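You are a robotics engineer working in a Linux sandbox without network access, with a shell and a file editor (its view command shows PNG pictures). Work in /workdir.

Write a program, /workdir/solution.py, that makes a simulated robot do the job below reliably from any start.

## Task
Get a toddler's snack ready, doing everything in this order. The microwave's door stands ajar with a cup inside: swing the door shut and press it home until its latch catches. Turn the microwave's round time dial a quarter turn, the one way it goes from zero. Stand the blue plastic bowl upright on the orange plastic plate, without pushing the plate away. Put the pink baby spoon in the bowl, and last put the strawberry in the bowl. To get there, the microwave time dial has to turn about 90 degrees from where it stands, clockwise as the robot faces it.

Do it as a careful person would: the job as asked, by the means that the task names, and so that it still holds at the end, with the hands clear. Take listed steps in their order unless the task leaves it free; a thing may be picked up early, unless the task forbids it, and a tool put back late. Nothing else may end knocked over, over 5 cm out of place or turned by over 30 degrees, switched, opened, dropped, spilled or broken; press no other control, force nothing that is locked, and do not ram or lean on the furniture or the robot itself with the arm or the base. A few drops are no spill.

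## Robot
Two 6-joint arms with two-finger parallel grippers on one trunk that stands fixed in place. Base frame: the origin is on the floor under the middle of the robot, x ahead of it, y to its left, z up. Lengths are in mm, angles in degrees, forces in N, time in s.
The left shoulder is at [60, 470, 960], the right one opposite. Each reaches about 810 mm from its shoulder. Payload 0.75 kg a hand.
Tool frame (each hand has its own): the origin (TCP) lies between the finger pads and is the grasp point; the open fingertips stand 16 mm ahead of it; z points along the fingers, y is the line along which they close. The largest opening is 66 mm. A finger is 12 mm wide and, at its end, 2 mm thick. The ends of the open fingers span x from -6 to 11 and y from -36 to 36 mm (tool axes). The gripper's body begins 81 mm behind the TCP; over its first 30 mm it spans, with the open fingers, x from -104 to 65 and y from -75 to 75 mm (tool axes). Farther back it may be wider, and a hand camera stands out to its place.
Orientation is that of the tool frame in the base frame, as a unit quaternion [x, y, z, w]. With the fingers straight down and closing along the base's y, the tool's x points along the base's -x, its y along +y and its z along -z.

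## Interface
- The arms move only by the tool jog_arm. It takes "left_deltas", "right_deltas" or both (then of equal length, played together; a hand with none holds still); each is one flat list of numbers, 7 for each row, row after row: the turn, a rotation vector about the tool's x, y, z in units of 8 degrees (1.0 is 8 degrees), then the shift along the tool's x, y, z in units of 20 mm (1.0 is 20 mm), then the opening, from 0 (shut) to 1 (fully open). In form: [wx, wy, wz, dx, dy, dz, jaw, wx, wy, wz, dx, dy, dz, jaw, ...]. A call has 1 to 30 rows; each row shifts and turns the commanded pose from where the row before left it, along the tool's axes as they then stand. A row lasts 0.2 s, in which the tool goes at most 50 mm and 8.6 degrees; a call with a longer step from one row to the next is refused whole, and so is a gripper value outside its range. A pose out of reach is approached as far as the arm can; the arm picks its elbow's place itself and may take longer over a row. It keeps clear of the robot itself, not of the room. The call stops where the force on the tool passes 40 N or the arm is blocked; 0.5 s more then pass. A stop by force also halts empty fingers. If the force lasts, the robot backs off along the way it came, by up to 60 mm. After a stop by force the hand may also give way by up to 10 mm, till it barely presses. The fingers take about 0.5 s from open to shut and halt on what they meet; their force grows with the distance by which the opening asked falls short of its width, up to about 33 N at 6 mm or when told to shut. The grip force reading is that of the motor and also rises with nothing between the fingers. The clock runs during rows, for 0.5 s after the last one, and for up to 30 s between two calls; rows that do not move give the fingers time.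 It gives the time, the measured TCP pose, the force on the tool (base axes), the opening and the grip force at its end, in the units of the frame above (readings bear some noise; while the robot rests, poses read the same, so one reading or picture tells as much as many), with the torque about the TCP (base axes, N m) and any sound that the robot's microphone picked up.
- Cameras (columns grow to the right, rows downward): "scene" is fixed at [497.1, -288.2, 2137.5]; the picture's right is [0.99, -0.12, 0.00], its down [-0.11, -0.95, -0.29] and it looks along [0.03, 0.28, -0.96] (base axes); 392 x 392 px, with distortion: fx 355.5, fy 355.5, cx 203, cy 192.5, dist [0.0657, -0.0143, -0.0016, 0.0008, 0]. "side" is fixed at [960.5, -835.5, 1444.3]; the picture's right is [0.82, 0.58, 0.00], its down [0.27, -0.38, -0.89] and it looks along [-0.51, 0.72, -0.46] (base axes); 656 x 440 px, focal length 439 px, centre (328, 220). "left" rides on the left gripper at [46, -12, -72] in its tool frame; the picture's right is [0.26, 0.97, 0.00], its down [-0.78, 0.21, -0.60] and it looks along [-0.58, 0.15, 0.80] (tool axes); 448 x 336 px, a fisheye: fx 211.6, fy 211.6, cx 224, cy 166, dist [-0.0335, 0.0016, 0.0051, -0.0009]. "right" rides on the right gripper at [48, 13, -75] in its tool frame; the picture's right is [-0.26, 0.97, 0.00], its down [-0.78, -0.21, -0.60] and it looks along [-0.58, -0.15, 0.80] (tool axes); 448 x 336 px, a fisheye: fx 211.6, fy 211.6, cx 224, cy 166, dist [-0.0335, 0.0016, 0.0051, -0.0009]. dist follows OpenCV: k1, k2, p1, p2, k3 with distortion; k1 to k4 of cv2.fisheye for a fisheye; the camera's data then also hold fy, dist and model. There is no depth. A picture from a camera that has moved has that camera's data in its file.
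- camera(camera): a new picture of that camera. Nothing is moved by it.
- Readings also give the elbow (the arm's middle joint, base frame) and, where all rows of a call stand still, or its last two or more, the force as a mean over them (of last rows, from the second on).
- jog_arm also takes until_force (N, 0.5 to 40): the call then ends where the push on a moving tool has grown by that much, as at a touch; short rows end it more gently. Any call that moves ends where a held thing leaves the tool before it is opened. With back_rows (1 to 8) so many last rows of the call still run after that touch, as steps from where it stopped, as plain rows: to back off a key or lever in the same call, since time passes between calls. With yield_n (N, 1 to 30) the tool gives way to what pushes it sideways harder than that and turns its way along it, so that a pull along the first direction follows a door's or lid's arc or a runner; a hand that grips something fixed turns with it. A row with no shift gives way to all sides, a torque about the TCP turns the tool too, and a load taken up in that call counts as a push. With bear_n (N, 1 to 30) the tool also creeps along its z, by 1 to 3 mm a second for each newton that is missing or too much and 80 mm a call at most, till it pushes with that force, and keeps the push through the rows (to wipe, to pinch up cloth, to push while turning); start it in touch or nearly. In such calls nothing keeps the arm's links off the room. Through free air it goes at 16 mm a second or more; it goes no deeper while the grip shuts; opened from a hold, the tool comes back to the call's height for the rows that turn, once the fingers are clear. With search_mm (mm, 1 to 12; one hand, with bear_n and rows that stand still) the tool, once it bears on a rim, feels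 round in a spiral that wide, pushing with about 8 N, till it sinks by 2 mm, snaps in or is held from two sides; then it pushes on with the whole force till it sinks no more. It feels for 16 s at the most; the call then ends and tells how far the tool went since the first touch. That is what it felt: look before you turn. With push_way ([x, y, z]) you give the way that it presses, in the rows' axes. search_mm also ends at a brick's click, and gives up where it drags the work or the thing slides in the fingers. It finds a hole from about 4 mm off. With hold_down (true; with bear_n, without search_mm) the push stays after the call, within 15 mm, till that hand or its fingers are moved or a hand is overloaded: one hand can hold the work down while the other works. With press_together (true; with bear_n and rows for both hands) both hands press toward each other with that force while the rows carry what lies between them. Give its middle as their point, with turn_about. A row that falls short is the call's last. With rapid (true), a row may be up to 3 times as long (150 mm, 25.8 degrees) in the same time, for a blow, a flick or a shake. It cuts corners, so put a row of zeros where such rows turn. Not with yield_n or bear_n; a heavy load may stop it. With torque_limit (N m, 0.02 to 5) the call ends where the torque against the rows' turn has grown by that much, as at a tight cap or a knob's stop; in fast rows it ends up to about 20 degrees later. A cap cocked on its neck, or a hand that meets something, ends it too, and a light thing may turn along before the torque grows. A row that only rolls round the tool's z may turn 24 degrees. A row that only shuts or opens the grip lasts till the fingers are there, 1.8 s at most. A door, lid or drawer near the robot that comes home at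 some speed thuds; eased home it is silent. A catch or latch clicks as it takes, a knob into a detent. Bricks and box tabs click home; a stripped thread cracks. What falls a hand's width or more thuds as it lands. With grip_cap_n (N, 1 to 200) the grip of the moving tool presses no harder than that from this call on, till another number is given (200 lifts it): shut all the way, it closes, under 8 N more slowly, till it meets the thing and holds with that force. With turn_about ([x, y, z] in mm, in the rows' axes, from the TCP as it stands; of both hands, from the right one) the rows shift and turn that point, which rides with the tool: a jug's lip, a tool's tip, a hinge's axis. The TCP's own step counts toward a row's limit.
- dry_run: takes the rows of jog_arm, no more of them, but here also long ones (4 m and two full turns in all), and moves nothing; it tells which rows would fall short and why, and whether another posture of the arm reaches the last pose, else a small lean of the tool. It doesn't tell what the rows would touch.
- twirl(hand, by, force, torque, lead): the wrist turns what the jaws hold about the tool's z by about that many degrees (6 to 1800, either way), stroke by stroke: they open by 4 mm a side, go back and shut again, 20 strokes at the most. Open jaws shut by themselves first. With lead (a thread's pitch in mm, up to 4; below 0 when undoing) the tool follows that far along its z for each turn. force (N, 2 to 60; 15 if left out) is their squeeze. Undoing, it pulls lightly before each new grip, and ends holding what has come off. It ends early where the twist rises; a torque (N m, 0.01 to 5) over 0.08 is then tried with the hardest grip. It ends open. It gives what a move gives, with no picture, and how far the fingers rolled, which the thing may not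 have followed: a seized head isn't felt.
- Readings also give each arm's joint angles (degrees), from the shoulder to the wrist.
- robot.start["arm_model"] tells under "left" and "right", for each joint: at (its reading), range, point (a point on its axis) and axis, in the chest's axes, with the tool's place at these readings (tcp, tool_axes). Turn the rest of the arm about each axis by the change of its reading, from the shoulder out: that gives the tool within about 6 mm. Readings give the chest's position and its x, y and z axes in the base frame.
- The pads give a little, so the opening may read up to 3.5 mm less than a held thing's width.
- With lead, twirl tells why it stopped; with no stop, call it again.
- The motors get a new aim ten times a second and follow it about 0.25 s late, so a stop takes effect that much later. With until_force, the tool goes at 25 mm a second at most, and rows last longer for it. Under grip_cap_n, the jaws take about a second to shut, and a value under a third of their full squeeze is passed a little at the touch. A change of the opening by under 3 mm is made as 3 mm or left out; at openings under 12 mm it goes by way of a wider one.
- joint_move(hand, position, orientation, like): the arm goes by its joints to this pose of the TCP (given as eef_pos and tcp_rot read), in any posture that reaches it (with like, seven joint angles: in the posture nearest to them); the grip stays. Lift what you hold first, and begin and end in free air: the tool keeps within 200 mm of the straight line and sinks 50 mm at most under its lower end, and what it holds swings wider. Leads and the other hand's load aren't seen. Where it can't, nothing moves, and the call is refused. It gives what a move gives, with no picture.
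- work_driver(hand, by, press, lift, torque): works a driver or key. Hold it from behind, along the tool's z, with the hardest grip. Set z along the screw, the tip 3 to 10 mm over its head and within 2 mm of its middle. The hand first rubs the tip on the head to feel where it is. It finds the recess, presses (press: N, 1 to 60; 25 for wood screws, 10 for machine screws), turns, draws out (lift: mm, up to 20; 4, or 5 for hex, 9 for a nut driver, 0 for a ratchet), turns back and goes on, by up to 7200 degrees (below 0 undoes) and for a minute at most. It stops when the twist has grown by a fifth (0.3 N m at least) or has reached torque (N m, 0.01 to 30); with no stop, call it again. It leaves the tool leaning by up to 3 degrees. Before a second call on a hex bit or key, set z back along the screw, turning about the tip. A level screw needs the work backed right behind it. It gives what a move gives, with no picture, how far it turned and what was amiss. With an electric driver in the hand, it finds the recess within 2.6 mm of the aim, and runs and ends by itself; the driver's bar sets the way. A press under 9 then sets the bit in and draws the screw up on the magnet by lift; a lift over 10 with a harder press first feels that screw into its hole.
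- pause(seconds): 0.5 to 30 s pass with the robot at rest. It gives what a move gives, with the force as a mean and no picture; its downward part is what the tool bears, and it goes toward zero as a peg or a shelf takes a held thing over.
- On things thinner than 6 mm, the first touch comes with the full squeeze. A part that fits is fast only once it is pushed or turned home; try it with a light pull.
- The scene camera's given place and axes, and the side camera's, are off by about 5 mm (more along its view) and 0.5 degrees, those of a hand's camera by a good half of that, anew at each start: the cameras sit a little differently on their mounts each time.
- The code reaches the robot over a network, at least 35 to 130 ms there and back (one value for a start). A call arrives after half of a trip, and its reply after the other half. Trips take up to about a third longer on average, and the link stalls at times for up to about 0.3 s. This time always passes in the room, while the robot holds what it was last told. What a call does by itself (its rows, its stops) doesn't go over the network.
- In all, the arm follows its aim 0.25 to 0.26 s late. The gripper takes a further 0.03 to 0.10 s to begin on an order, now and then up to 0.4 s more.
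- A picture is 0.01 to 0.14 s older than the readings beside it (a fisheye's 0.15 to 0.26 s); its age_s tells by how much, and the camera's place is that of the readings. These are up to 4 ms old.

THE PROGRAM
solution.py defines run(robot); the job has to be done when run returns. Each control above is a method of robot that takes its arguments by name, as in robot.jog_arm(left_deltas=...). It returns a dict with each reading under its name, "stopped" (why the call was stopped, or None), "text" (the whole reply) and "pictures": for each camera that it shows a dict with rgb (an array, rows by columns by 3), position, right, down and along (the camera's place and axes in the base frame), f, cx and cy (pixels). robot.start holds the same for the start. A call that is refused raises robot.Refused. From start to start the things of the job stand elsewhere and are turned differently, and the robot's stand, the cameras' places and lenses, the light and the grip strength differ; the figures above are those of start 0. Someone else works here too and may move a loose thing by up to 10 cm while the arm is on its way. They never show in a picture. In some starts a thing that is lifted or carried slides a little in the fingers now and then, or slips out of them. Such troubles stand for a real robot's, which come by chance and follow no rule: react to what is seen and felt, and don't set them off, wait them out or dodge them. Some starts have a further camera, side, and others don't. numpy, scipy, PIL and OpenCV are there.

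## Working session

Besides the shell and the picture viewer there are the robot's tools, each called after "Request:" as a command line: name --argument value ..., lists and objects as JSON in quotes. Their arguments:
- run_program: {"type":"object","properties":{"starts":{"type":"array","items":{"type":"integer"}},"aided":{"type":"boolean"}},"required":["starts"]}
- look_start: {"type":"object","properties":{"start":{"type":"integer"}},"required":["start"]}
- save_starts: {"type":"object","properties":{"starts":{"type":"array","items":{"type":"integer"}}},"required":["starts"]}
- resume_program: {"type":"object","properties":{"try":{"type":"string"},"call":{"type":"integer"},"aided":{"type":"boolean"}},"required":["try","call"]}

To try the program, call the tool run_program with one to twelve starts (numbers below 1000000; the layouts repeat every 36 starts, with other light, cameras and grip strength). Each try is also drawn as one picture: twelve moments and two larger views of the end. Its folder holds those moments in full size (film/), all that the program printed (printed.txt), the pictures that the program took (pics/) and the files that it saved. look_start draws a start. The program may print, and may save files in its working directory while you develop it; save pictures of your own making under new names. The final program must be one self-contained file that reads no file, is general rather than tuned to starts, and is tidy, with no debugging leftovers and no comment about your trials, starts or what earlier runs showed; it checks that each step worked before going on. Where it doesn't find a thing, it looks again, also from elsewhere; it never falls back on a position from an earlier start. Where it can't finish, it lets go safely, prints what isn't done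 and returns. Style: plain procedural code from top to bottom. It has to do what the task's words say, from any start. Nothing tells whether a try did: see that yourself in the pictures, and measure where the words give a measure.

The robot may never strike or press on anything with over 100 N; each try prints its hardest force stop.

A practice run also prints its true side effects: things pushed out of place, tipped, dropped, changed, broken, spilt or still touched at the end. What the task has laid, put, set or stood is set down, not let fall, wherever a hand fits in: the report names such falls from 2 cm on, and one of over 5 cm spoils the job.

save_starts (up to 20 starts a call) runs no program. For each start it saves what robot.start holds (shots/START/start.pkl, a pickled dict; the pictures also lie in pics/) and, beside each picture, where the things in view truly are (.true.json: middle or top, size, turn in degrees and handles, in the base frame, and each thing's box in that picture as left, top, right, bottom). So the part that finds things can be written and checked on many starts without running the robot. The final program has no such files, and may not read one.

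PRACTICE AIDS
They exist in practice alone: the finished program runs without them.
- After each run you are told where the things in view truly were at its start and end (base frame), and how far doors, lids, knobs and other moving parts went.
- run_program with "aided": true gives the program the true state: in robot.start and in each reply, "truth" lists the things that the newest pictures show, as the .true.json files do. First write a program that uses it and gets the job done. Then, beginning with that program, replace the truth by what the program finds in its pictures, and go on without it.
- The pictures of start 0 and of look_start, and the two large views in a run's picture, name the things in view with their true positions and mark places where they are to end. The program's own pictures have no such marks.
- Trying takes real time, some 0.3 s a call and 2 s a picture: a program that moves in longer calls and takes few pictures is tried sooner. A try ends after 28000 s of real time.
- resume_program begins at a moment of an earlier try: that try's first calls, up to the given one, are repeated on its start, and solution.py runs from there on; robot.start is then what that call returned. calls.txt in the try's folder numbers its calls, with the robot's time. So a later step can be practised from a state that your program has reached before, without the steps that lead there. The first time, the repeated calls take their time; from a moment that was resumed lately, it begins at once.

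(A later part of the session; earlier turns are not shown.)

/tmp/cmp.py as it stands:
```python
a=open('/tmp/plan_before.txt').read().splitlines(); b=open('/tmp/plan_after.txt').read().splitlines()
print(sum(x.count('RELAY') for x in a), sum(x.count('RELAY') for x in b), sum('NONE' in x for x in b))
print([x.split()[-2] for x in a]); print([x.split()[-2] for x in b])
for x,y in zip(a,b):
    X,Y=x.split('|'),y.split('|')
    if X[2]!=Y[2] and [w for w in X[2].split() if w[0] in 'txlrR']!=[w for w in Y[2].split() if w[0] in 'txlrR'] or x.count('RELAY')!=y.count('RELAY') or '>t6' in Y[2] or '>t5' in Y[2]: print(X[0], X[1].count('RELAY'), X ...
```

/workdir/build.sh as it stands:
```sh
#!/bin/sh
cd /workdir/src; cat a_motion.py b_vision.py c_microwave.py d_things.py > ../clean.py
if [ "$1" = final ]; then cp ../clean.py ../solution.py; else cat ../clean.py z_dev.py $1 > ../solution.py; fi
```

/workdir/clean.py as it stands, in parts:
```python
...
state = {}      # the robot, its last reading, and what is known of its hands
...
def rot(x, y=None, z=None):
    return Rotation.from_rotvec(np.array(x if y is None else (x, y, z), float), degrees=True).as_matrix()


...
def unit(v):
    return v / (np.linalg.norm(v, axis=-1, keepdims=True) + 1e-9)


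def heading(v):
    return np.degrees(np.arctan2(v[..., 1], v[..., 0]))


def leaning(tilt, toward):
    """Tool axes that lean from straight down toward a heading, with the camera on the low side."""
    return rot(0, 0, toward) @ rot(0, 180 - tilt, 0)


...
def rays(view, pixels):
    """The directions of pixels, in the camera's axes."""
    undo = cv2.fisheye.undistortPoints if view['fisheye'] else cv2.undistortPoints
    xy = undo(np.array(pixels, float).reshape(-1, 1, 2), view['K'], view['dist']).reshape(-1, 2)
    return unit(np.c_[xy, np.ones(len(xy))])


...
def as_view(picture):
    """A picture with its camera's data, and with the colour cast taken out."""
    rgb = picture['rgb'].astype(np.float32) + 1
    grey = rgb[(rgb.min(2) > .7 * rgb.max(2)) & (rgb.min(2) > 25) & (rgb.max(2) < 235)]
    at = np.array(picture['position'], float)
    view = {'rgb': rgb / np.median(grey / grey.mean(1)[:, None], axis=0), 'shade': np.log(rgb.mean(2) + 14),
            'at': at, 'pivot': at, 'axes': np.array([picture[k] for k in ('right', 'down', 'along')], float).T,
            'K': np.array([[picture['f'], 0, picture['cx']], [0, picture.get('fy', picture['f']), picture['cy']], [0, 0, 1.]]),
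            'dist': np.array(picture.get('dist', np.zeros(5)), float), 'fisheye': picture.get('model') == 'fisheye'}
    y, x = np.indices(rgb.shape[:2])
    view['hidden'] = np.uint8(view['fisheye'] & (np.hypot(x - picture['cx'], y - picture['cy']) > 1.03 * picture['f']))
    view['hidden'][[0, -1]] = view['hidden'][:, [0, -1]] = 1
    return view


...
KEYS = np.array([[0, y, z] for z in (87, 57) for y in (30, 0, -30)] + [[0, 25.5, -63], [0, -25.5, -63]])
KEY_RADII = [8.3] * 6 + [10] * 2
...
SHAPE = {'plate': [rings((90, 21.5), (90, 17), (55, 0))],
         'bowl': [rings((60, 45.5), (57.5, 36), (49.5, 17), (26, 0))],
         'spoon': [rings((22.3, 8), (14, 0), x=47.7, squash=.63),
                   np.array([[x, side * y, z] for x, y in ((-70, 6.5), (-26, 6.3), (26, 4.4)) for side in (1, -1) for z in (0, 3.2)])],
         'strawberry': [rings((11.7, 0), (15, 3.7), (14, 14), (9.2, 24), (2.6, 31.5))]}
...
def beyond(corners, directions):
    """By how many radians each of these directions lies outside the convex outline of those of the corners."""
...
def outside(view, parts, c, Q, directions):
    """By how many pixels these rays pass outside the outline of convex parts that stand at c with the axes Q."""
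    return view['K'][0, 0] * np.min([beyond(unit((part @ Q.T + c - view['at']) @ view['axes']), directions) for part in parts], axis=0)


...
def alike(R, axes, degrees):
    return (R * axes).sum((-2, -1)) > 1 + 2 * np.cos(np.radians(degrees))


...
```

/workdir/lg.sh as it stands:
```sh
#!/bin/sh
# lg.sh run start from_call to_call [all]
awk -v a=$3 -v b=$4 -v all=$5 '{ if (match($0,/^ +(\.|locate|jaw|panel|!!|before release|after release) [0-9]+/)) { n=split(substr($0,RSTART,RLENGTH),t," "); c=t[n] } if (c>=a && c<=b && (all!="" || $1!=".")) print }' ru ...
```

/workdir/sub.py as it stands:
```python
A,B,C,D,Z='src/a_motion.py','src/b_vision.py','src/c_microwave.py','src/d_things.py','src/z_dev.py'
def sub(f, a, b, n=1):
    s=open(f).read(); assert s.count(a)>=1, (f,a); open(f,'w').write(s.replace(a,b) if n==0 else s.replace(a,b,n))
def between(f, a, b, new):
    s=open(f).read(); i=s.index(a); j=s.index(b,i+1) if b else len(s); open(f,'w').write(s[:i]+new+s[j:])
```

```bash
cd /workdir && W=230 ./lg.sh 020 188417 30 340 | grep -v "jaw\|area" | cut -c1-210 | head -130
```

```text
 panel 50 (([758.6, 237.2, 1039.2]), ([-5.2, 2.8, 2.5])) 1.5
 dial 86 Tdial=88.9
# turn_dial [] True call 50 t 82.1
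 locate 52 plate fixed (([612.3, 93.6, 928.8]), 157, ([-0., -0., 0.])) Tplate=[607.0, 80.0, 926.0] yaw -65.0 tilt 0 z[915.0, 937.0] 0.0
 locate 52 bowl fixed (([656.9, -97.4, 928.2]), -169, ([-0., 0., 0.])) Tbowl=[653.0, -112.0, 938.0] yaw -2.0 tilt 0 z[915.0, 961.0] 0.0
# served 0 off 196 shift [0. 0. 0.] counter 928 call 52 t 87.4
 locate 53 spoon fixed (([721.3, -332.2, 928.1]), -88, ([-0., 0., 0.])) Tspoon=[715.0, -348.0, 919.0] yaw -178.0 tilt 0 z[915.0, 923.0] 0.1
 locate 53 strawberry fixed (([591.7, 243.1, 928. ]), -29, ([0., 0., 0.])) Tstrawberry=[590.0, 230.0, 931.0] yaw -90.0 tilt 0 z[915.0, 948.0] 0.0
 plan_pick bowl ('right', ([-51.5, 9. , 27. ]), 'tilt 44 toward 74', ([609.5, -75.3, 955.2]), 'tilt 46 toward 52', 550) 0.2
 locate 55 bowl hand (([653. , -114. , 922.5]), -169, ([-3.1, 0.2, 0. ])) Tbowl=[653.0, -112.0, 938.0] yaw -2.0 tilt 0 z[915.0, 961.0] 0.1
 plan_pick bowl ('right', ([-51.5, 9. , 27. ]), 'tilt 44 toward 74', ([605.6, -91.9, 949.5]), 'tilt 46 toward 52', 537) 0.2
 locate 57 bowl hand (([653.7, -116.6, 922.1]), -169, ([-3.2, 0.1, 0. ])) Tbowl=[653.0, -112.0, 938.0] yaw -2.0 tilt 0 z[915.0, 961.0] 0.1
 plan_pick bowl ('right', ([-51.5, 9. , 27. ]), 'tilt 44 toward 74', ([606.3, -94.5, 949.1]), 'tilt 46 toward 52', 536) 0.3
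 locate 59 bowl hand (([654.2, -116.4, 921.5]), -169, ([-2.4, 0.6, 0. ])) Tbowl=[653.0, -112.0, 938.0] yaw -2.0 tilt 0 z[915.0, 961.0] 0.1
 plan_pick bowl ('right', ([-51.5, 9. , 27. ]), 'tilt 44 toward 74', ([606.7, -94.4, 948.5]), 'tilt 46 toward 52', 537) 0.2
# pick ['bowl'] True call 69 t 110.4
 plan_put bowl (([523.5, -46.5, 948.5]), 'tilt 44 toward 44', 'thing', ([563.6, -80. , 921.5]), ([0., 0., 0.]), 'relay', 502)
 locate 75 bowl hand held (([563.6, -74.6, 941.7]), -30, ([-1.4, -0.7, 0. ])) Tbowl=[566.0, -75.0, 959.0] yaw -12.0 tilt 2 z[933.0, 985.0] 0.0
 hold bowl 2.7 [-49.2 8.6 27.8] [-0.9 -1.2 -4.3] 
 plan_put bowl (([525.3, -48. , 949.2]), 'tilt 44 toward 38', 'thing', ([563.6, -80. , 921.5]), ([0., 0., 0.]), 'relay', 505)
 before release 87 Tbowl=[567.0, -80.0, 940.0] yaw -16.0 tilt 5 z[911.0, 970.0] Tplate=[607.0, 80.0, 926.0] yaw -65.0 tilt 0 z[915.0, 937.0]
 after release 94 Tbowl=[567.0, -81.0, 938.0] yaw -14.0 tilt 0 z[915.0, 961.0] Tplate=[607.0, 80.0, 926.0] yaw -65.0 tilt 0 z[915.0, 937.0]
 locate 97 plate fixed (([609.7, 74.5, 922.2]), 157, ([-0., -0., 0.])) Tplate=[607.0, 80.0, 926.0] yaw -65.0 tilt 0 z[915.0, 937.0] 0.1
 locate 97 bowl fixed (([568.1, -85.8, 921.5]), -30, ([0., 0., 0.])) Tbowl=[567.0, -81.0, 938.0] yaw -14.0 tilt 0 z[915.0, 961.0] 0.0
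# served 0 off 166 shift [-2.7 -19. -6.6] counter 921 call 97 t 144.7
 locate 98 spoon fixed (([718.7, -351.5, 921.5]), -88, ([-0., 0., 0.])) Tspoon=[715.0, -348.0, 919.0] yaw -178.0 tilt 0 z[915.0, 923.0] 0.1
 locate 98 strawberry fixed (([589. , 224. , 921.4]), -29, ([0., 0., 0.])) Tstrawberry=[590.0, 230.0, 931.0] yaw -90.0 tilt 0 z[915.0, 948.0] 0.0
 plan_pick bowl ('left', ([-51.5, 9. , 27. ]), 'tilt 44 toward 74', ([577.1, -34.3, 948.5]), 'tilt 53 toward -33', 568) 0.2
 locate 100 bowl hand (([564.5, -87.8, 914. ]), -30, ([-5.1, 2.1, 0. ])) Tbowl=[567.0, -81.0, 938.0] yaw -14.0 tilt 0 z[915.0, 961.0] 0.1
 plan_pick bowl ('left', ([-51.5, 9. , 27. ]), 'tilt 44 toward 74', ([573.5, -36.3, 941. ]), 'tilt 53 toward -33', 565) 0.2
 locate 102 bowl hand (([563.8, -88.5, 910.6]), -30, ([-4.6, 3.5, 0. ])) Tbowl=[567.0, -81.0, 938.0] yaw -14.0 tilt 0 z[915.0, 961.0] 0.1
 plan_pick bowl ('left', ([-51.5, 9. , 27. ]), 'tilt 44 toward 74', ([572.8, -37. , 937.6]), 'tilt 53 toward -33', 565) 0.2
 locate 104 bowl hand (([563.5, -89.1, 911.6]), -30, ([-4.8, 3.3, 0. ])) Tbowl=[567.0, -81.0, 938.0] yaw -14.0 tilt 0 z[915.0, 961.0] 0.1
 plan_pick bowl ('left', ([-51.5, 9. , 27. ]), 'tilt 44 toward 74', ([572.5, -37.6, 938.6]), 'tilt 53 toward -33', 565) 0.2
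# pick ['bowl'] True call 113 t 166.6
 plan_put bowl (([625.8, 113.8, 946.3]), 'tilt 44 toward -31', 'thing', ([-1.3, -4.8, 7. ]), ([0., 0., 0.]), 'goal', 540)
 locate 119 bowl hand held (([579.1, 76.9, 960.5]), -105, ([-0.7, 2.6, 0. ])) Tbowl=[591.0, 83.0, 990.0] yaw -16.0 tilt 7 z[958.0, 1021.0] 0.0
 hold bowl 3.3 [-55.9 9.8 27.3] [-2.4 -1.3 -2.1] 
 locate 119 plate hand (([602.7, 78.4, 912.3]), 157, ([-1.6, 0.2, 0. ])) Tplate=[607.0, 80.0, 926.0] yaw -65.0 tilt 0 z[915.0, 937.0] 0.1
 plan_put bowl (([625.3, 125.1, 946.5]), 'tilt 42 toward -35', 'thing', ([-1.3, -4.8, 7. ]), ([0., 0., 0.]), 'goal', 541)
 locate 122 bowl hand held (([588.7, 83.9, 943.2]), -105, ([0.4, 0.2, 0. ])) Tbowl=[600.0, 90.0, 975.0] yaw -18.0 tilt 8 z[943.0, 1007.0] 0.0
 hold bowl 3.3 [-55.7 9.7 28.3] [-0.3 0.3 -1.1] 
 locate 122 plate hand (([600.6, 78.8, 911.2]), 157, ([-0.4, 0.2, 0. ])) Tplate=[607.0, 80.0, 926.0] yaw -65.0 tilt 0 z[915.0, 937.0] 0.1
 plan_put bowl (([623.2, 125.2, 946.4]), 'tilt 42 toward -36', 'thing', ([-1.3, -4.8, 7. ]), ([0., 0., 0.]), 'goal', 541)
 before release 133 Tbowl=[613.0, 80.0, 949.0] yaw -18.0 tilt 9 z[915.0, 982.0] Tplate=[607.0, 80.0, 926.0] yaw -66.0 tilt 0 z[915.0, 937.0]
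 after release 140 Tbowl=[611.0, 82.0, 944.0] yaw -17.0 tilt 0 z[921.0, 967.0] Tplate=[607.0, 80.0, 926.0] yaw -66.0 tilt 0 z[915.0, 937.0]
 locate 143 plate fixed (([604.4, 71.2, 912. ]), 157, ([0., 0., 0.])) Tplate=[607.0, 80.0, 926.0] yaw -66.0 tilt 0 z[915.0, 937.0] 0.1
 locate 143 bowl fixed (([606.2, 72.6, 918.1]), -105, ([0., 0., 0.])) Tbowl=[611.0, 82.0, 944.0] yaw -17.0 tilt 0 z[921.0, 967.0] 0.0
# served 1 off 2 shift [-7.4 -22.3 -16.5] counter 912 call 144 t 202.4
 locate 145 spoon fixed (([713.9, -354.2, 911.6]), -88, ([0., 0., 0.])) Tspoon=[715.0, -348.0, 919.0] yaw -178.0 tilt 0 z[915.0, 923.0] 0.1
 locate 145 strawberry fixed (([584.7, 221. , 911.5]), -29, ([0., 0., 0.])) Tstrawberry=[590.0, 230.0, 931.0] yaw -90.0 tilt 0 z[915.0, 948.0] 0.0
 plan_pick spoon ('right', ([-50. , 0. , 3.9]), 'tilt 48 toward 180', ([712. , -304.2, 915.6]), 'tilt 48 toward 56', 575) 0.3
 locate 148 spoon hand (([711.4, -352.3, 923.6]), -92, ([-1.6, 3.2, 0. ])) Tspoon=[715.0, -348.0, 919.0] yaw -178.0 tilt 0 z[915.0, 923.0] 0.1
 plan_pick spoon ('right', ([-50. , 0. , 3.9]), 'tilt 48 toward 180', ([713. , -302.3, 927.5]), 'tilt 48 toward 52', 570) 0.2
 locate 153 spoon hand (([713.6, -354.4, 923.3]), -92, ([-2.3, 1.7, 0. ])) Tspoon=[715.0, -348.0, 919.0] yaw -178.0 tilt 0 z[915.0, 923.0] 0.1
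 plan_pick spoon ('right', ([-50. , 0. , 3.9]), 'tilt 48 toward 180', ([714.9, -304.5, 927.3]), 'tilt 48 toward 52', 572) 0.3
 locate 155 spoon hand (([714.5, -355.6, 922.6]), -90, ([-3.5, 2. , 0. ])) Tspoon=[715.0, -348.0, 919.0] yaw -178.0 tilt 0 z[915.0, 923.0] 0.1
 plan_pick spoon ('right', ([-50. , 0. , 3.9]), 'tilt 48 toward 180', ([714.3, -305.6, 926.5]), 'tilt 48 toward 54', 575) 0.3
# pick ['spoon'] True call 167 t 230.7
 plan_put spoon (([550.7, -351.7, 926.5]), 'tilt 48 toward 105', 'thing', ([563.6, -400. , 922.6]), ([0., 0., 0.]), 'relay', 545)
 locate 174 spoon hand held (([560.7, -392.2, 941.6]), -74, ([-8.3, 3.1, 0. ])) Tspoon=[561.0, -392.0, 940.0] yaw -162.0 tilt 6 z[929.0, 951.0] 0.0
 hold spoon 10.2 [-41.6 0.1 5.9] [-5.1 -7.2 -0.7] 
 plan_put spoon (([552.9, -359.7, 928.5]), 'tilt 41 toward 110', 'thing', ([563.6, -400. , 922.6]), ([0., 0., 0.]), 'relay', 557)
 before release 187 Tspoon=[564.0, -401.0, 920.0] yaw -163.0 tilt 6 z[914.0, 925.0] Tbowl=[611.0, 82.0, 944.0] yaw -17.0 tilt 0 z[921.0, 967.0]
 after release 194 Tspoon=[563.0, -401.0, 919.0] yaw -163.0 tilt 0 z[915.0, 923.0] Tbowl=[611.0, 82.0, 944.0] yaw -17.0 tilt 0 z[921.0, 967.0]
 locate 198 plate fixed (([605. , 69.7, 923. ]), 157, ([-0., -0., 0.])) Tplate=[607.0, 80.0, 926.0] yaw -66.0 tilt 0 z[915.0, 937.0] 0.1
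 locate 198 bowl fixed (([607.1, 71.2, 929.1]), -105, ([0., 0., 0.])) Tbowl=[611.0, 82.0, 944.0] yaw -17.0 tilt 0 z[921.0, 967.0] 0.1
# served 1 off 3 shift [-6.8 -23.7 -5.5] counter 923 call 199 t 271.8
 locate 200 spoon fixed (([563.3, -408.4, 922.6]), -73, ([0., -0., 0.])) Tspoon=[563.0, -401.0, 919.0] yaw -163.0 tilt 0 z[915.0, 923.0] 0.1
 locate 200 strawberry fixed (([585.3, 219.2, 922.5]), -29, ([0., 0., 0.])) Tstrawberry=[590.0, 230.0, 931.0] yaw -90.0 tilt 0 z[915.0, 948.0] 0.0
 plan_pick spoon ('right', ([-50. , 0. , 3.9]), 'tilt 48 toward 0', ([548.5, -360.6, 926.6]), 'tilt 48 toward -73', 525) 0.2
 locate 203 spoon hand (([561. , -378.8, 920.8]), -73, ([-2.5, -0.9, 0. ])) Tspoon=[563.0, -401.0, 919.0] yaw -163.0 tilt 0 z[915.0, 923.0] 0.1
 plan_pick spoon ('right', ([-50. , 0. , 3.9]), 'tilt 48 toward 0', ([546.1, -331. , 924.8]), 'tilt 48 toward -73', 538) 0.3
 locate 205 spoon hand (([561.7, -393.9, 914.7]), -73, ([-4.3, -0.6, 0. ])) Tspoon=[563.0, -401.0, 919.0] yaw -163.0 tilt 0 z[915.0, 923.0] 0.1
 plan_pick spoon ('right', ([-50. , 0. , 3.9]), 'tilt 48 toward 0', ([547.5, -346. , 918.6]), 'tilt 48 toward -73', 532) 0.3
 locate 207 spoon hand (([560.7, -397. , 910.6]), -73, ([-3.4, -0.7, 0. ])) Tspoon=[563.0, -401.0, 919.0] yaw -163.0 tilt 0 z[915.0, 923.0] 0.1
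 plan_pick spoon ('right', ([-50. , 0. , 3.9]), 'tilt 48 toward 0', ([546.3, -349.2, 914.5]), 'tilt 48 toward -73', 528) 0.3
# pick ['spoon'] True call 221 t 300.2
 plan_put spoon (([515.3, -37.1, 914.5]), 'tilt 48 toward -15', 'thing', ([563.6, -50. , 910.6]), ([0., 0., 0.]), 'relay', 572)
 locate 228 spoon hand held None Tspoon=[569.0, -54.0, 937.0] yaw -106.0 tilt 2 z[931.0, 943.0] 0.1
 hold spoon 10.5 [-50. 0. 3.9] [0. 0. 0.] same
 plan_put spoon (([515.3, -37.1, 914.5]), 'tilt 48 toward -15', 'thing', ([563.6, -50. , 910.6]), ([0., 0., 0.]), 'relay', 572)
 before release 238 Tspoon=[571.0, -55.0, 919.0] yaw -105.0 tilt 2 z[915.0, 924.0] Tbowl=[611.0, 82.0, 944.0] yaw -17.0 tilt 0 z[921.0, 967.0]
 after release 245 Tspoon=[571.0, -55.0, 919.0] yaw -105.0 tilt 0 z[915.0, 923.0] Tbowl=[611.0, 82.0, 944.0] yaw -17.0 tilt 0 z[921.0, 967.0]
 locate 249 plate fixed (([602.5, 81. , 911.1]), 157, ([-0., -0., 0.])) Tplate=[607.0, 80.0, 926.0] yaw -66.0 tilt 0 z[915.0, 937.0] 0.1
 locate 249 bowl fixed (([604.5, 82.6, 917.1]), -105, ([0., 0., 0.])) Tbowl=[611.0, 82.0, 944.0] yaw -17.0 tilt 0 z[921.0, 967.0] 0.0
# served 1 off 3 shift [-9.4 -12.4 -17.4] counter 911 call 250 t 336.7
 locate 251 spoon fixed (([564. , -53.8, 910.7]), -14, ([0., -0., 0.])) Tspoon=[571.0, -55.0, 919.0] yaw -105.0 tilt 0 z[915.0, 923.0] 0.1
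 locate 251 strawberry fixed (([583.1, 230.6, 910.5]), -29, ([0., 0., 0.])) Tstrawberry=[590.0, 230.0, 931.0] yaw -90.0 tilt 0 z[915.0, 948.0] 0.0
 plan_pick spoon ('left', ([-50. , 0. , 3.9]), 'tilt 48 toward 0', ([515.5, -41.6, 914.6]), 'tilt 48 toward -26', 552) 0.3
 locate 254 spoon hand (([574.9, -57.1, 911.4]), -18, ([-0.4, 2.7, 0. ])) Tspoon=[571.0, -55.0, 919.0] yaw -105.0 tilt 0 z[915.0, 923.0] 0.1
 plan_pick spoon ('left', ([-50. , 0. , 3.9]), 'tilt 48 toward 0', ([527.2, -42.1, 915.3]), 'tilt 48 toward -30', 555) 0.3
 locate 256 spoon hand (([575.2, -59.6, 909. ]), -18, ([0.9, 2.6, 0. ])) Tspoon=[571.0, -55.0, 919.0] yaw -105.0 tilt 0 z[915.0, 923.0] 0.1
 plan_pick spoon ('left', ([-50. , 0. , 3.9]), 'tilt 48 toward 0', ([527.5, -44.4, 913. ]), 'tilt 48 toward -30', 556) 0.3
 locate 258 spoon hand (([578.2, -64.9, 906.5]), -18, ([0.3, 3.7, 0. ])) Tspoon=[571.0, -55.0, 919.0] yaw -105.0 tilt 0 z[915.0, 923.0] 0.1
 plan_pick spoon ('left', ([-50. , 0. , 3.9]), 'tilt 48 toward 0', ([530.6, -49.7, 910.5]), 'tilt 48 toward -30', 562) 0.3
# pick ['spoon'] True call 269 t 360.6
 plan_put spoon (([549.5, 111.5, 974. ]), 'tilt 30 toward -30', 'thing', ([-29.1, 16.8, 41.7]), ([9. , 15.6, 0. ]), 'goal', 542)
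 locate 275 spoon hand held None Tspoon=[554.0, 108.0, 1037.0] yaw -117.0 tilt 19 z[1010.0, 1063.0] 0.1
 hold spoon 10.2 [-50. 0. 3.9] [0. 0. 0.] same
 locate 275 bowl hand (([614.4, 75.9, 913.2]), -105, ([-3.9, 2.1, 0. ])) Tbowl=[611.0, 82.0, 944.0] yaw -17.0 tilt 0 z[921.0, 967.0] 0.1
 plan_put spoon (([545.2, 115.8, 974.2]), 'tilt 30 toward -30', 'thing', ([-29.1, 16.8, 41.7]), ([9. , 15.6, 0. ]), 'goal', 537)
 locate 278 spoon hand held (([566.8, 106.3, 996.1]), -30, ([3.5, -0.8, 0. ])) Tspoon=[560.0, 108.0, 1008.0] yaw -117.0 tilt 19 z[981.0, 1035.0] 0.0
 hold spoon 10.2 [-48.4 -2.1 8.5] [3.3 1. 1. ] 
 locate 278 bowl hand (([614.5, 76.2, 913.2]), -105, ([-2.9, 1.9, 0. ])) Tbowl=[611.0, 82.0, 944.0] yaw -17.0 tilt 0 z[921.0, 967.0] 0.1
 plan_put spoon (([546.8, 112.9, 978.1]), 'tilt 29 toward -24', 'thing', ([-29.1, 16.8, 41.7]), ([9. , 15.6, 0. ]), 'goal', 546)
 before release 283 Tspoon=[579.0, 97.0, 966.0] yaw -117.0 tilt 19 z[939.0, 994.0] Tbowl=[611.0, 82.0, 944.0] yaw -17.0 tilt 0 z[921.0, 967.0]
 after release 290 Tspoon=[583.0, 92.0, 958.0] yaw -120.0 tilt 30 z[919.0, 996.0] Tbowl=[611.0, 82.0, 944.0] yaw -17.0 tilt 0 z[921.0, 967.0]
 locate 292 plate fixed (([617. , 69.9, 906.9]), 157, ([-0., 0., 0.])) Tplate=[607.0, 80.0, 926.0] yaw -66.0 tilt 0 z[915.0, 937.0] 0.1
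 locate 292 bowl fixed (([618.8, 72.3, 913.2]), -105, ([0., 0., 0.])) Tbowl=[611.0, 82.0, 944.0] yaw -17.0 tilt 0 z[921.0, 967.0] 0.1
# served 2 off 3 shift [4.8 -23.5 -21.5] counter 907 call 293 t 389.4
 locate 294 strawberry fixed (([596.9, 219.8, 906.4]), -29, ([0., 0., 0.])) Tstrawberry=[590.0, 230.0, 931.0] yaw -90.0 tilt 0 z[915.0, 948.0] 0.0
 plan_pick strawberry ('left', ([4.7, 0. , 8.7]), 'tilt 52 toward 0', ([601.4, 218.5, 915.2]), 'tilt 52 toward -15', 442) 0.3
 locate 297 strawberry hand (([594.9, 225. , 912.5]), -29, ([-3.1, 1.3, 0. ])) Tstrawberry=[590.0, 230.0, 931.0] yaw -90.0 tilt 0 z[915.0, 948.0] 0.1
 plan_pick strawberry ('left', ([4.7, 0. , 8.7]), 'tilt 52 toward 0', ([599.5, 223.7, 921.2]), 'tilt 52 toward -15', 439) 0.3
 locate 299 strawberry hand (([594.9, 223.3, 913.7]), -29, ([-3.3, 1. , 0. ])) Tstrawberry=[590.0, 230.0, 931.0] yaw -90.0 tilt 0 z[915.0, 948.0] 0.1
 plan_pick strawberry ('left', ([4.7, 0. , 8.7]), 'tilt 52 toward 0', ([599.5, 222.1, 922.4]), 'tilt 52 toward -15', 440) 0.3
 locate 301 strawberry hand (([594.8, 222.3, 914.3]), -29, ([-3.5, 1. , 0. ])) Tstrawberry=[590.0, 230.0, 931.0] yaw -90.0 tilt 0 z[915.0, 948.0] 0.1
 plan_pick strawberry ('left', ([4.7, 0. , 8.7]), 'tilt 52 toward 0', ([599.3, 221. , 923. ]), 'tilt 52 toward -15', 441) 0.3
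# pick ['strawberry'] True call 310 t 412.5
 plan_put strawberry (([619.4, 59.4, 951.7]), 'tilt 52 toward -45', 'thing', ([-0.7, -12. , 22. ]), ([0., 0., 0.]), 'goal', 544)
 locate 316 bowl hand (([608.3, 70.6, 913.1]), -105, ([-5. , 1.6, 0. ])) Tbowl=[611.0, 82.0, 944.0] yaw -17.0 tilt 0 z[921.0, 967.0] 0.1
 plan_put strawberry (([611. , 55.3, 943.8]), 'tilt 52 toward -45', 'thing', ([-0.7, -12. , 22. ]), ([0., 0., 0.]), 'goal', 538)
 locate 319 bowl hand (([608.6, 70.9, 912.9]), -105, ([-4.5, 1.7, 0. ])) Tbowl=[611.0, 82.0, 944.0] yaw -17.0 tilt 0 z[921.0, 967.0] 0.1
 plan_put strawberry (([611.2, 55.5, 943.6]), 'tilt 52 toward -45', 'thing', ([-0.7, -12. , 22. ]), ([0., 0., 0.]), 'goal', 538)
 before release 327 Tstrawberry=[611.0, 67.0, 960.0] yaw -128.0 tilt 31 z[938.0, 983.0] Tbowl=[614.0, 82.0, 944.0] yaw -16.0 tilt 0 z[921.0, 967.0]
 after release 334 Tstrawberry=[618.0, 53.0, 943.0] yaw -165.0 tilt 77 z[918.0, 967.0] Tbowl=[616.0, 82.0, 944.0] yaw -14.0 tilt 0 z[921.0, 967.0]
 locate 337 plate fixed (([614.8, 72. , 914.7]), 157, ([-0., 0., 0.])) Tplate=[607.0, 80.0, 926.0] yaw -66.0 tilt 0 z[915.0, 937.0] 0.1
 locate 337 bowl fixed (([621.1, 74.2, 921. ]), -105, ([0., 0., 0.])) Tbowl=[616.0, 82.0, 944.0] yaw -14.0 tilt 0 z[921.0, 967.0] 0.1
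# served 3 off 7 shift [2.7 -21. -13.7] counter 914 call 338 t 446.6
```

View /workdir/runs/020_start188417/film.png

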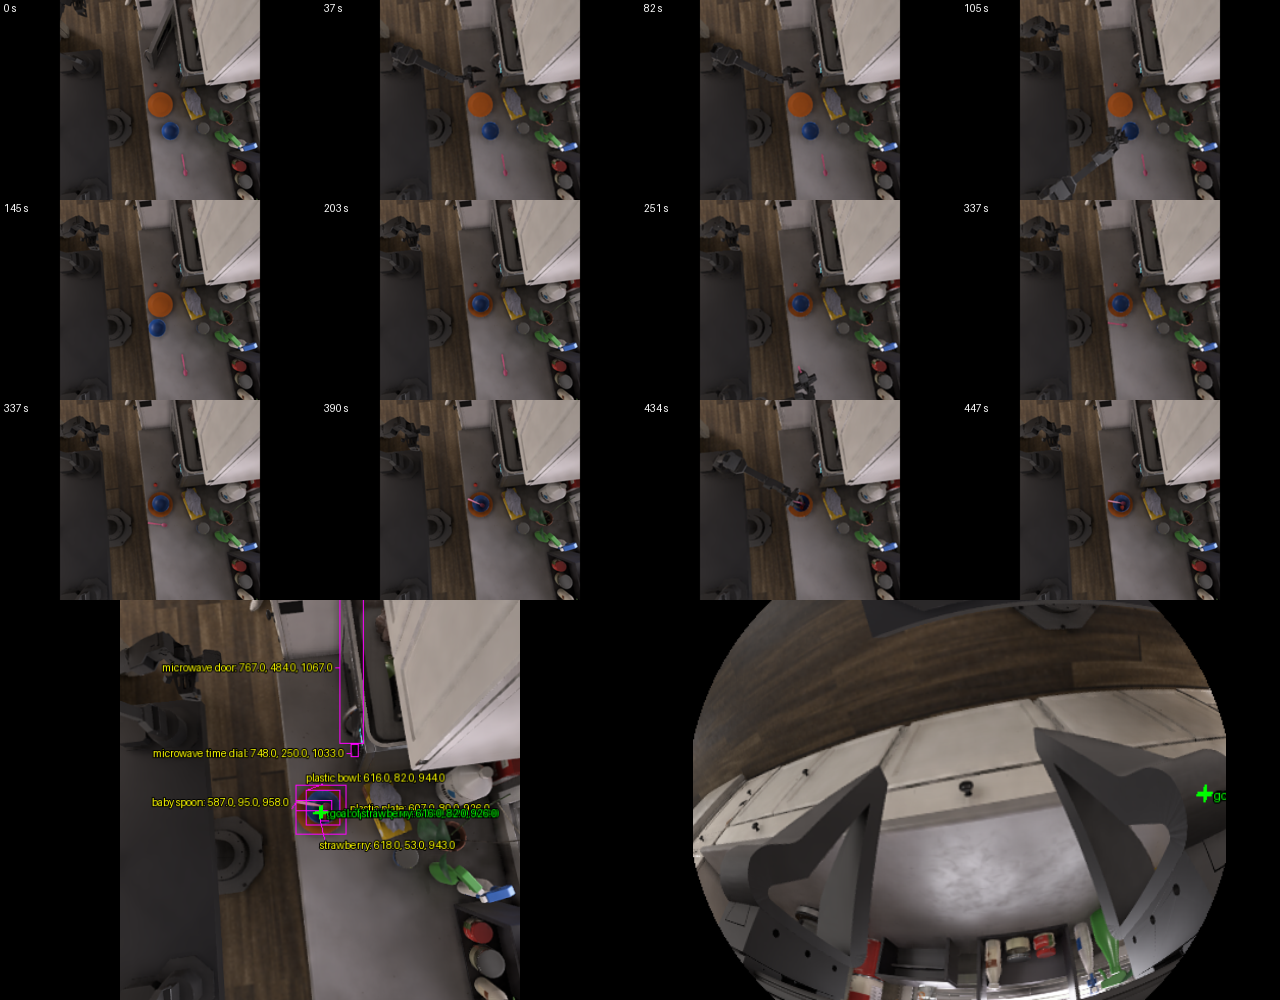

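```bash
cd /workdir && awk 'length>125 {print FILENAME":"FNR": "length": "$0}' src/a_motion.py src/b_vision.py src/c_microwave.py src/d_things.py; python3 -m pyflakes clean.py 2>&1 | head; wc clean.py
```

```text
src/b_vision.py:44: 127:             'K': np.array([[picture['f'], 0, picture['cx']], [0, picture.get('fy', picture['f']), picture['cy']], [0, 0, 1.]]),
src/b_vision.py:115: 129:     return np.array([cv2.getRectSubPix(match[r], (2 * size + 1,) * 2, (70 - k[1], 125 - k[2])) for r, k in zip(KEY_RADII, KEYS)])
src/b_vision.py:198: 135:                    np.array([[x, side * y, z] for x, y in ((-70, 6.5), (-26, 6.3), (26, 4.4)) for side in (1, -1) for z in (0, 3.2)])],
src/b_vision.py:206: 130:     """The pixels that have a thing's colour. A thin pink line round the bowl is just its blue blurred with the plate's orange."""
src/b_vision.py:229: 135:     return view['K'][0, 0] * np.min([beyond(unit((part @ Q.T + c - view['at']) @ view['axes']), directions) for part in parts], axis=0)
src/b_vision.py:233: 132:     """Shifts a thing, turns it about a point and tilts the camera, within about loose, till its outline lies on the edge's rays."""
src/b_vision.py:297: 127:     pieces = [patch for patch in patches if expected is not None and outside(view, SHAPE[name], *expected, patch[1]).min() < 8]
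src/b_vision.py:313: 127:             guesses += [(middle, rot(0, 0, heading(way) + turn), loose, 0) for turn in ((0, 180) if name == 'spoon' else (0,))]
src/d_things.py:35: 138:                     ways.append(((tilt / 40) ** 2 + (8 - along) / 150, [along, 0, 5.3 * np.sin(np.radians(tilt))], leaning(tilt, toward)))
src/d_things.py:52: 131:     """The ways a thing may meet a level top, each with its cost, shift and axes. The bowl may touch with its foot's edge first."""
src/d_things.py:138: 135:     roll, pitch, spin = np.degrees([np.arctan2(beside[2], under[2]), np.arccos(along[2].clip(-1, 1)), np.arctan2(along[1], -along[0])])
src/d_things.py:139: 138:     cost = (np.maximum(length - 535, 0) / 18) ** 2 + (np.maximum(length + spare - 574, 0) / 2) ** 2 + (roll / 60) ** 2 + (spin / 160) ** 4
src/d_things.py:140: 126:     cost += sum(2 * alike(R, axes, 20) * (np.linalg.norm(p - q, axis=1) < 60) for by, q, axes in state['tried'] if by == hand)
python3.13: No module named pyflakes
 1137  7664 53717 clean.py
```

```bash
cd /workdir && ls runs | sed 's/.*start//' | sort -n | uniq | tr '\n' ' '; echo; ls shots | sort -n | tr '\n' ' '; echo; ls runs | wc -l
```

```text
0 1 3 6 14 15 24 26 29 36 37 40 45 47 48 51 55 56 58 66 73 74 84 85 91 92 93 97 101 102 104 105 106 111 113 118 123 127 131 7601 13579 18440 32446 54016 80010 108059 113546 119092 132957 138503 144049 166233 169006 177325 180135 188417 196736 199509 202282 280000 432071 720000 900003 
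0 1 2 3 4 5 6 7 8 9 10 11 12 13 14 15 16 18 19 20 21 22 23 24 25 26 27 28 29 30 32 33 34 35 
109
```

```bash
cd /workdir && cp clean.py good_020.py && cat > /tmp/ed.py <<'EOF'
from sub import *
sub(B, """    at = np.array(picture['position'], float)
    view = {""", """    at = np.array(picture['position'], float)
    fx, fy = picture['f'], picture.get('fy', picture['f'])
    view = {""")
sub(B, """np.array([[picture['f'], 0, picture['cx']], [0, picture.get('fy', picture['f']), picture['cy']], [0, 0, 1.]]),""",
       """np.array([[fx, 0, picture['cx']], [0, fy, picture['cy']], [0, 0, 1.]]),""")
sub(B, "> 1.03 * picture['f']))", "> 1.03 * fx))")
sub(B, """    return np.array([cv2.getRectSubPix(match[r], (2 * size + 1,) * 2, (70 - k[1], 125 - k[2])) for r, k in zip(KEY_RADII, KEYS)])""",
"""    return np.array([cv2.getRectSubPix(match[radius], (2 * size + 1,) * 2, (70 - key[1], 125 - key[2]))
                     for radius, key in zip(KEY_RADII, KEYS)])""")
sub(B, """                   np.array([[x, side * y, z] for x, y in ((-70, 6.5), (-26, 6.3), (26, 4.4)) for side in (1, -1) for z in (0, 3.2)])],""",
"""                   np.array([[x, side * y, z] for x, y in ((-70, 6.5), (-26, 6.3), (26, 4.4))
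                             for side in (1, -1) for z in (0, 3.2)])],""")
sub(B, '''"""The pixels that have a thing's colour. A thin pink line round the bowl is just its blue blurred with the plate's orange."""''',
'''"""The pixels that have a thing's colour. A thin pink line round the bowl is just blue blurred with orange."""''')
sub(B, """    return view['K'][0, 0] * np.min([beyond(unit((part @ Q.T + c - view['at']) @ view['axes']), directions) for part in parts], axis=0)""",
"""    corners = [unit((part @ Q.T + c - view['at']) @ view['axes']) for part in parts]
    return view['K'][0, 0] * np.min([beyond(each, directions) for each in corners], axis=0)""")
sub(B, '''"""Shifts a thing, turns it about a point and tilts the camera, within about loose, till its outline lies on the edge's rays."""''',
'''"""Lays a thing's outline on an edge: shifts it, turns it about a point and tilts the camera, within about loose."""''')
sub(B, """    pieces = [patch for patch in patches if expected is not None and outside(view, SHAPE[name], *expected, patch[1]).min() < 8]""",
"""    pieces = [(blob, edge) for blob, edge in patches
              if expected is not None and outside(view, SHAPE[name], *expected, edge).min() < 8]""")
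sub(B, """            guesses += [(middle, rot(0, 0, heading(way) + turn), loose, 0) for turn in ((0, 180) if name == 'spoon' else (0,))]""",
"""            for turn in (0, 180) if name == 'spoon' else (0,):
                guesses.append((middle, rot(0, 0, heading(way) + turn), loose, 0))""")
sub(D, """                    ways.append(((tilt / 40) ** 2 + (8 - along) / 150, [along, 0, 5.3 * np.sin(np.radians(tilt))], leaning(tilt, toward)))""",
"""                    tips = [along, 0, 5.3 * np.sin(np.radians(tilt))]
                    ways.append(((tilt / 40) ** 2 + (8 - along) / 150, tips, leaning(tilt, toward)))""")
sub(D, '''"""The ways a thing may meet a level top, each with its cost, shift and axes. The bowl may touch with its foot's edge first."""''',
'''"""The ways a thing may meet a level top: cost, shift and axes. The bowl may touch with its foot's edge first."""''')
sub(D, """    roll, pitch, spin = np.degrees([np.arctan2(beside[2], under[2]), np.arccos(along[2].clip(-1, 1)), np.arctan2(along[1], -along[0])])
    cost = (np.maximum(length - 535, 0) / 18) ** 2 + (np.maximum(length + spare - 574, 0) / 2) ** 2 + (roll / 60) ** 2 + (spin / 160) ** 4
    cost += sum(2 * alike(R, axes, 20) * (np.linalg.norm(p - q, axis=1) < 60) for by, q, axes in state['tried'] if by == hand)
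""", """    roll, spin = np.degrees([np.arctan2(beside[2], under[2]), np.arctan2(along[1], -along[0])])
    pitch = np.degrees(np.arccos(along[2].clip(-1, 1)))
    cost = (np.maximum(length - 535, 0) / 18) ** 2 + (np.maximum(length + spare - 574, 0) / 2) ** 2
    cost += (roll / 60) ** 2 + (spin / 160) ** 4
    for by, q, axes in state['tried']:
        cost += 2 * (by == hand) * alike(R, axes, 20) * (np.linalg.norm(p - q, axis=1) < 60)
""")
EOF
PYTHONPATH=. python3 /tmp/ed.py && ./build.sh && awk 'length>125' clean.py | wc -l; cat p1.py; ls /tmp/cmp.py; cat t28.py | head -40
```

```text
0
import pickle,json,glob,os,time,sys
import numpy as np
from clean import *
np.set_printoptions(precision=0,suppress=True,linewidth=200)
N={'plastic bowl':'bowl','plastic plate':'plate','baby spoon':'spoon','strawberry':'strawberry'}
def ax(R): return f't{np.degrees(np.arccos(-R[2, 2])):.0f}/{heading(R[:, 2]):.0f}'
def layout(n):
    T={}
    for f in glob.glob(f'shots/{n}/pics/*.true.json'):
        for t in json.load(open(f))['things']:
            if 'centre' in t: T[t['name']]=t
    place.clear(); state.update(counter=915,dial=np.array(T['microwave time dial']['centre'])+[7,0,0])
    for k,v in N.items(): place[v]=(np.array([*T[k]['centre'][:2],915.]),rot(0,0,T[k]['yaw']+90))
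    state.update(tried=[],reading={h+k:v for h in HANDS for k,v in (('_tcp_rot',[0,1,0,0]),('_eef_pos',SHOULDER[h]+[215,0,200]))})
def simulate():
    out=''
    for name in('bowl','spoon','strawberry'):
        out+=' | '
        for k in range(4):
            pl=plan_pick(name)
            if not pl: out+='NONE'; break
            hand,hold,(p,R)=pl
            w=plan_put(hand,name,hold)
            out+=(f'({np.degrees(np.arccos(w[1][1][2,2].clip(-1,1))):.0f}) ' if name!='strawberry' else '')+f"{hand[0]} x{hold[0][0]:.0f} {ax(hold[1])} {ax(R)} d{np.linalg.norm(wrist(hand,p,R)):.0f}>{ax(w[0][1])} d{np.linalg.norm(wrist(hand,*w[0])):.0f} "+('' if w[2] else f'RELAY{w[1][0][:2]} ')
            out+=f" {(w[1][0]-place['bowl'][0])[:2] @ rot(0,0,heading(w[1][1][:,0]))[:2,:2]} z{w[1][0][2]-place['bowl'][0][2]:.0f}" if name=='strawberry' and w[2] else ''
            c,Q=w[1]; T=rot(0,0,heading(Q[:,0]))
            if name=='spoon' and w[2]: note(name,place['bowl'][0]+T@[-30,0,33],T@rot(0,28,0))
            else: note(name,c,T)
            if w[2]: break
    return out
if __name__=='__main__':
  for n in [int(a) for a in sys.argv[1:]] or sorted(int(x) for x in os.listdir('shots')):
    if not os.path.exists(f'shots/{n}/start.pkl'): continue
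    layout(n); t=time.time(); print(n,simulate(),round(time.time()-t,1))
/tmp/cmp.py
import json,glob,numpy as np,cv2,re,sys,os,pickle
from multiprocessing import Pool
from clean import *
def nums(s): return np.array([float(x) for x in re.findall(r'-?\d+\.?\d*',s)])
def one(d):
    out=[]; bowl=None
    if not os.path.exists(d+'/log.txt') or d.endswith('012_start91'): return out
    L=open(d+'/log.txt').read().split('\n')
    sc=sorted(glob.glob(d+'/pics/*_scene.png'),key=lambda f:int(os.path.basename(f).split('_')[0])); sd=sorted(glob.glob(d+'/pics/*_side.png'),key=lambda f:int(os.path.basename(f).split('_')[0]))
    k=0
    for i,l in enumerate(L):
        if re.match(r'   locate \d+ bowl',l) and 'array' in l: bowl=nums(l.split('array')[1])[:3]
        if l.startswith('# served') and 'area' in L[i-1] and len(sd)>1:
            k+=1; shift=nums(l.split('shift')[1])[:3]; n=int(sd[k].split('/')[-1].split('_')[0])
            place['bowl']=bowl,np.eye(3); row=[]
            for f in (max([s for s in sc if int(s.split('/')[-1].split('_')[0])<n],key=lambda f:int(os.path.basename(f).split('_')[0])),sd[k]):
                j=json.load(open(f[:-3]+'json')); j['rgb']=cv2.imread(f)[...,::-1]; v=as_view(j); v['at']+=shift
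                row+=[area_in_bowl(v,'spoon'),area_in_bowl(v,'strawberry')]
            out.append((d[5:],n,int(l.split()[2]),*np.round(row)))
    return out
R=sum(Pool(2).map(one,sorted(glob.glob('runs/01[1-46-9]_*')+glob.glob('runs/02*'))),[])
for served in (1,2,3):
    X=np.array([r[3:] for r in R if r[2]==served]); print(served,len(X),'scene spoon, berry; side spoon, berry'); print(np.percentile(X,[0,5,50,95,100],axis=0).round())
print(sorted([r for r in R if r[2]==3],key=lambda r:r[4])[:4]); print(sorted([r for r in R if r[2]<3],key=lambda r:-max(r[4],r[6]))[:4])
```

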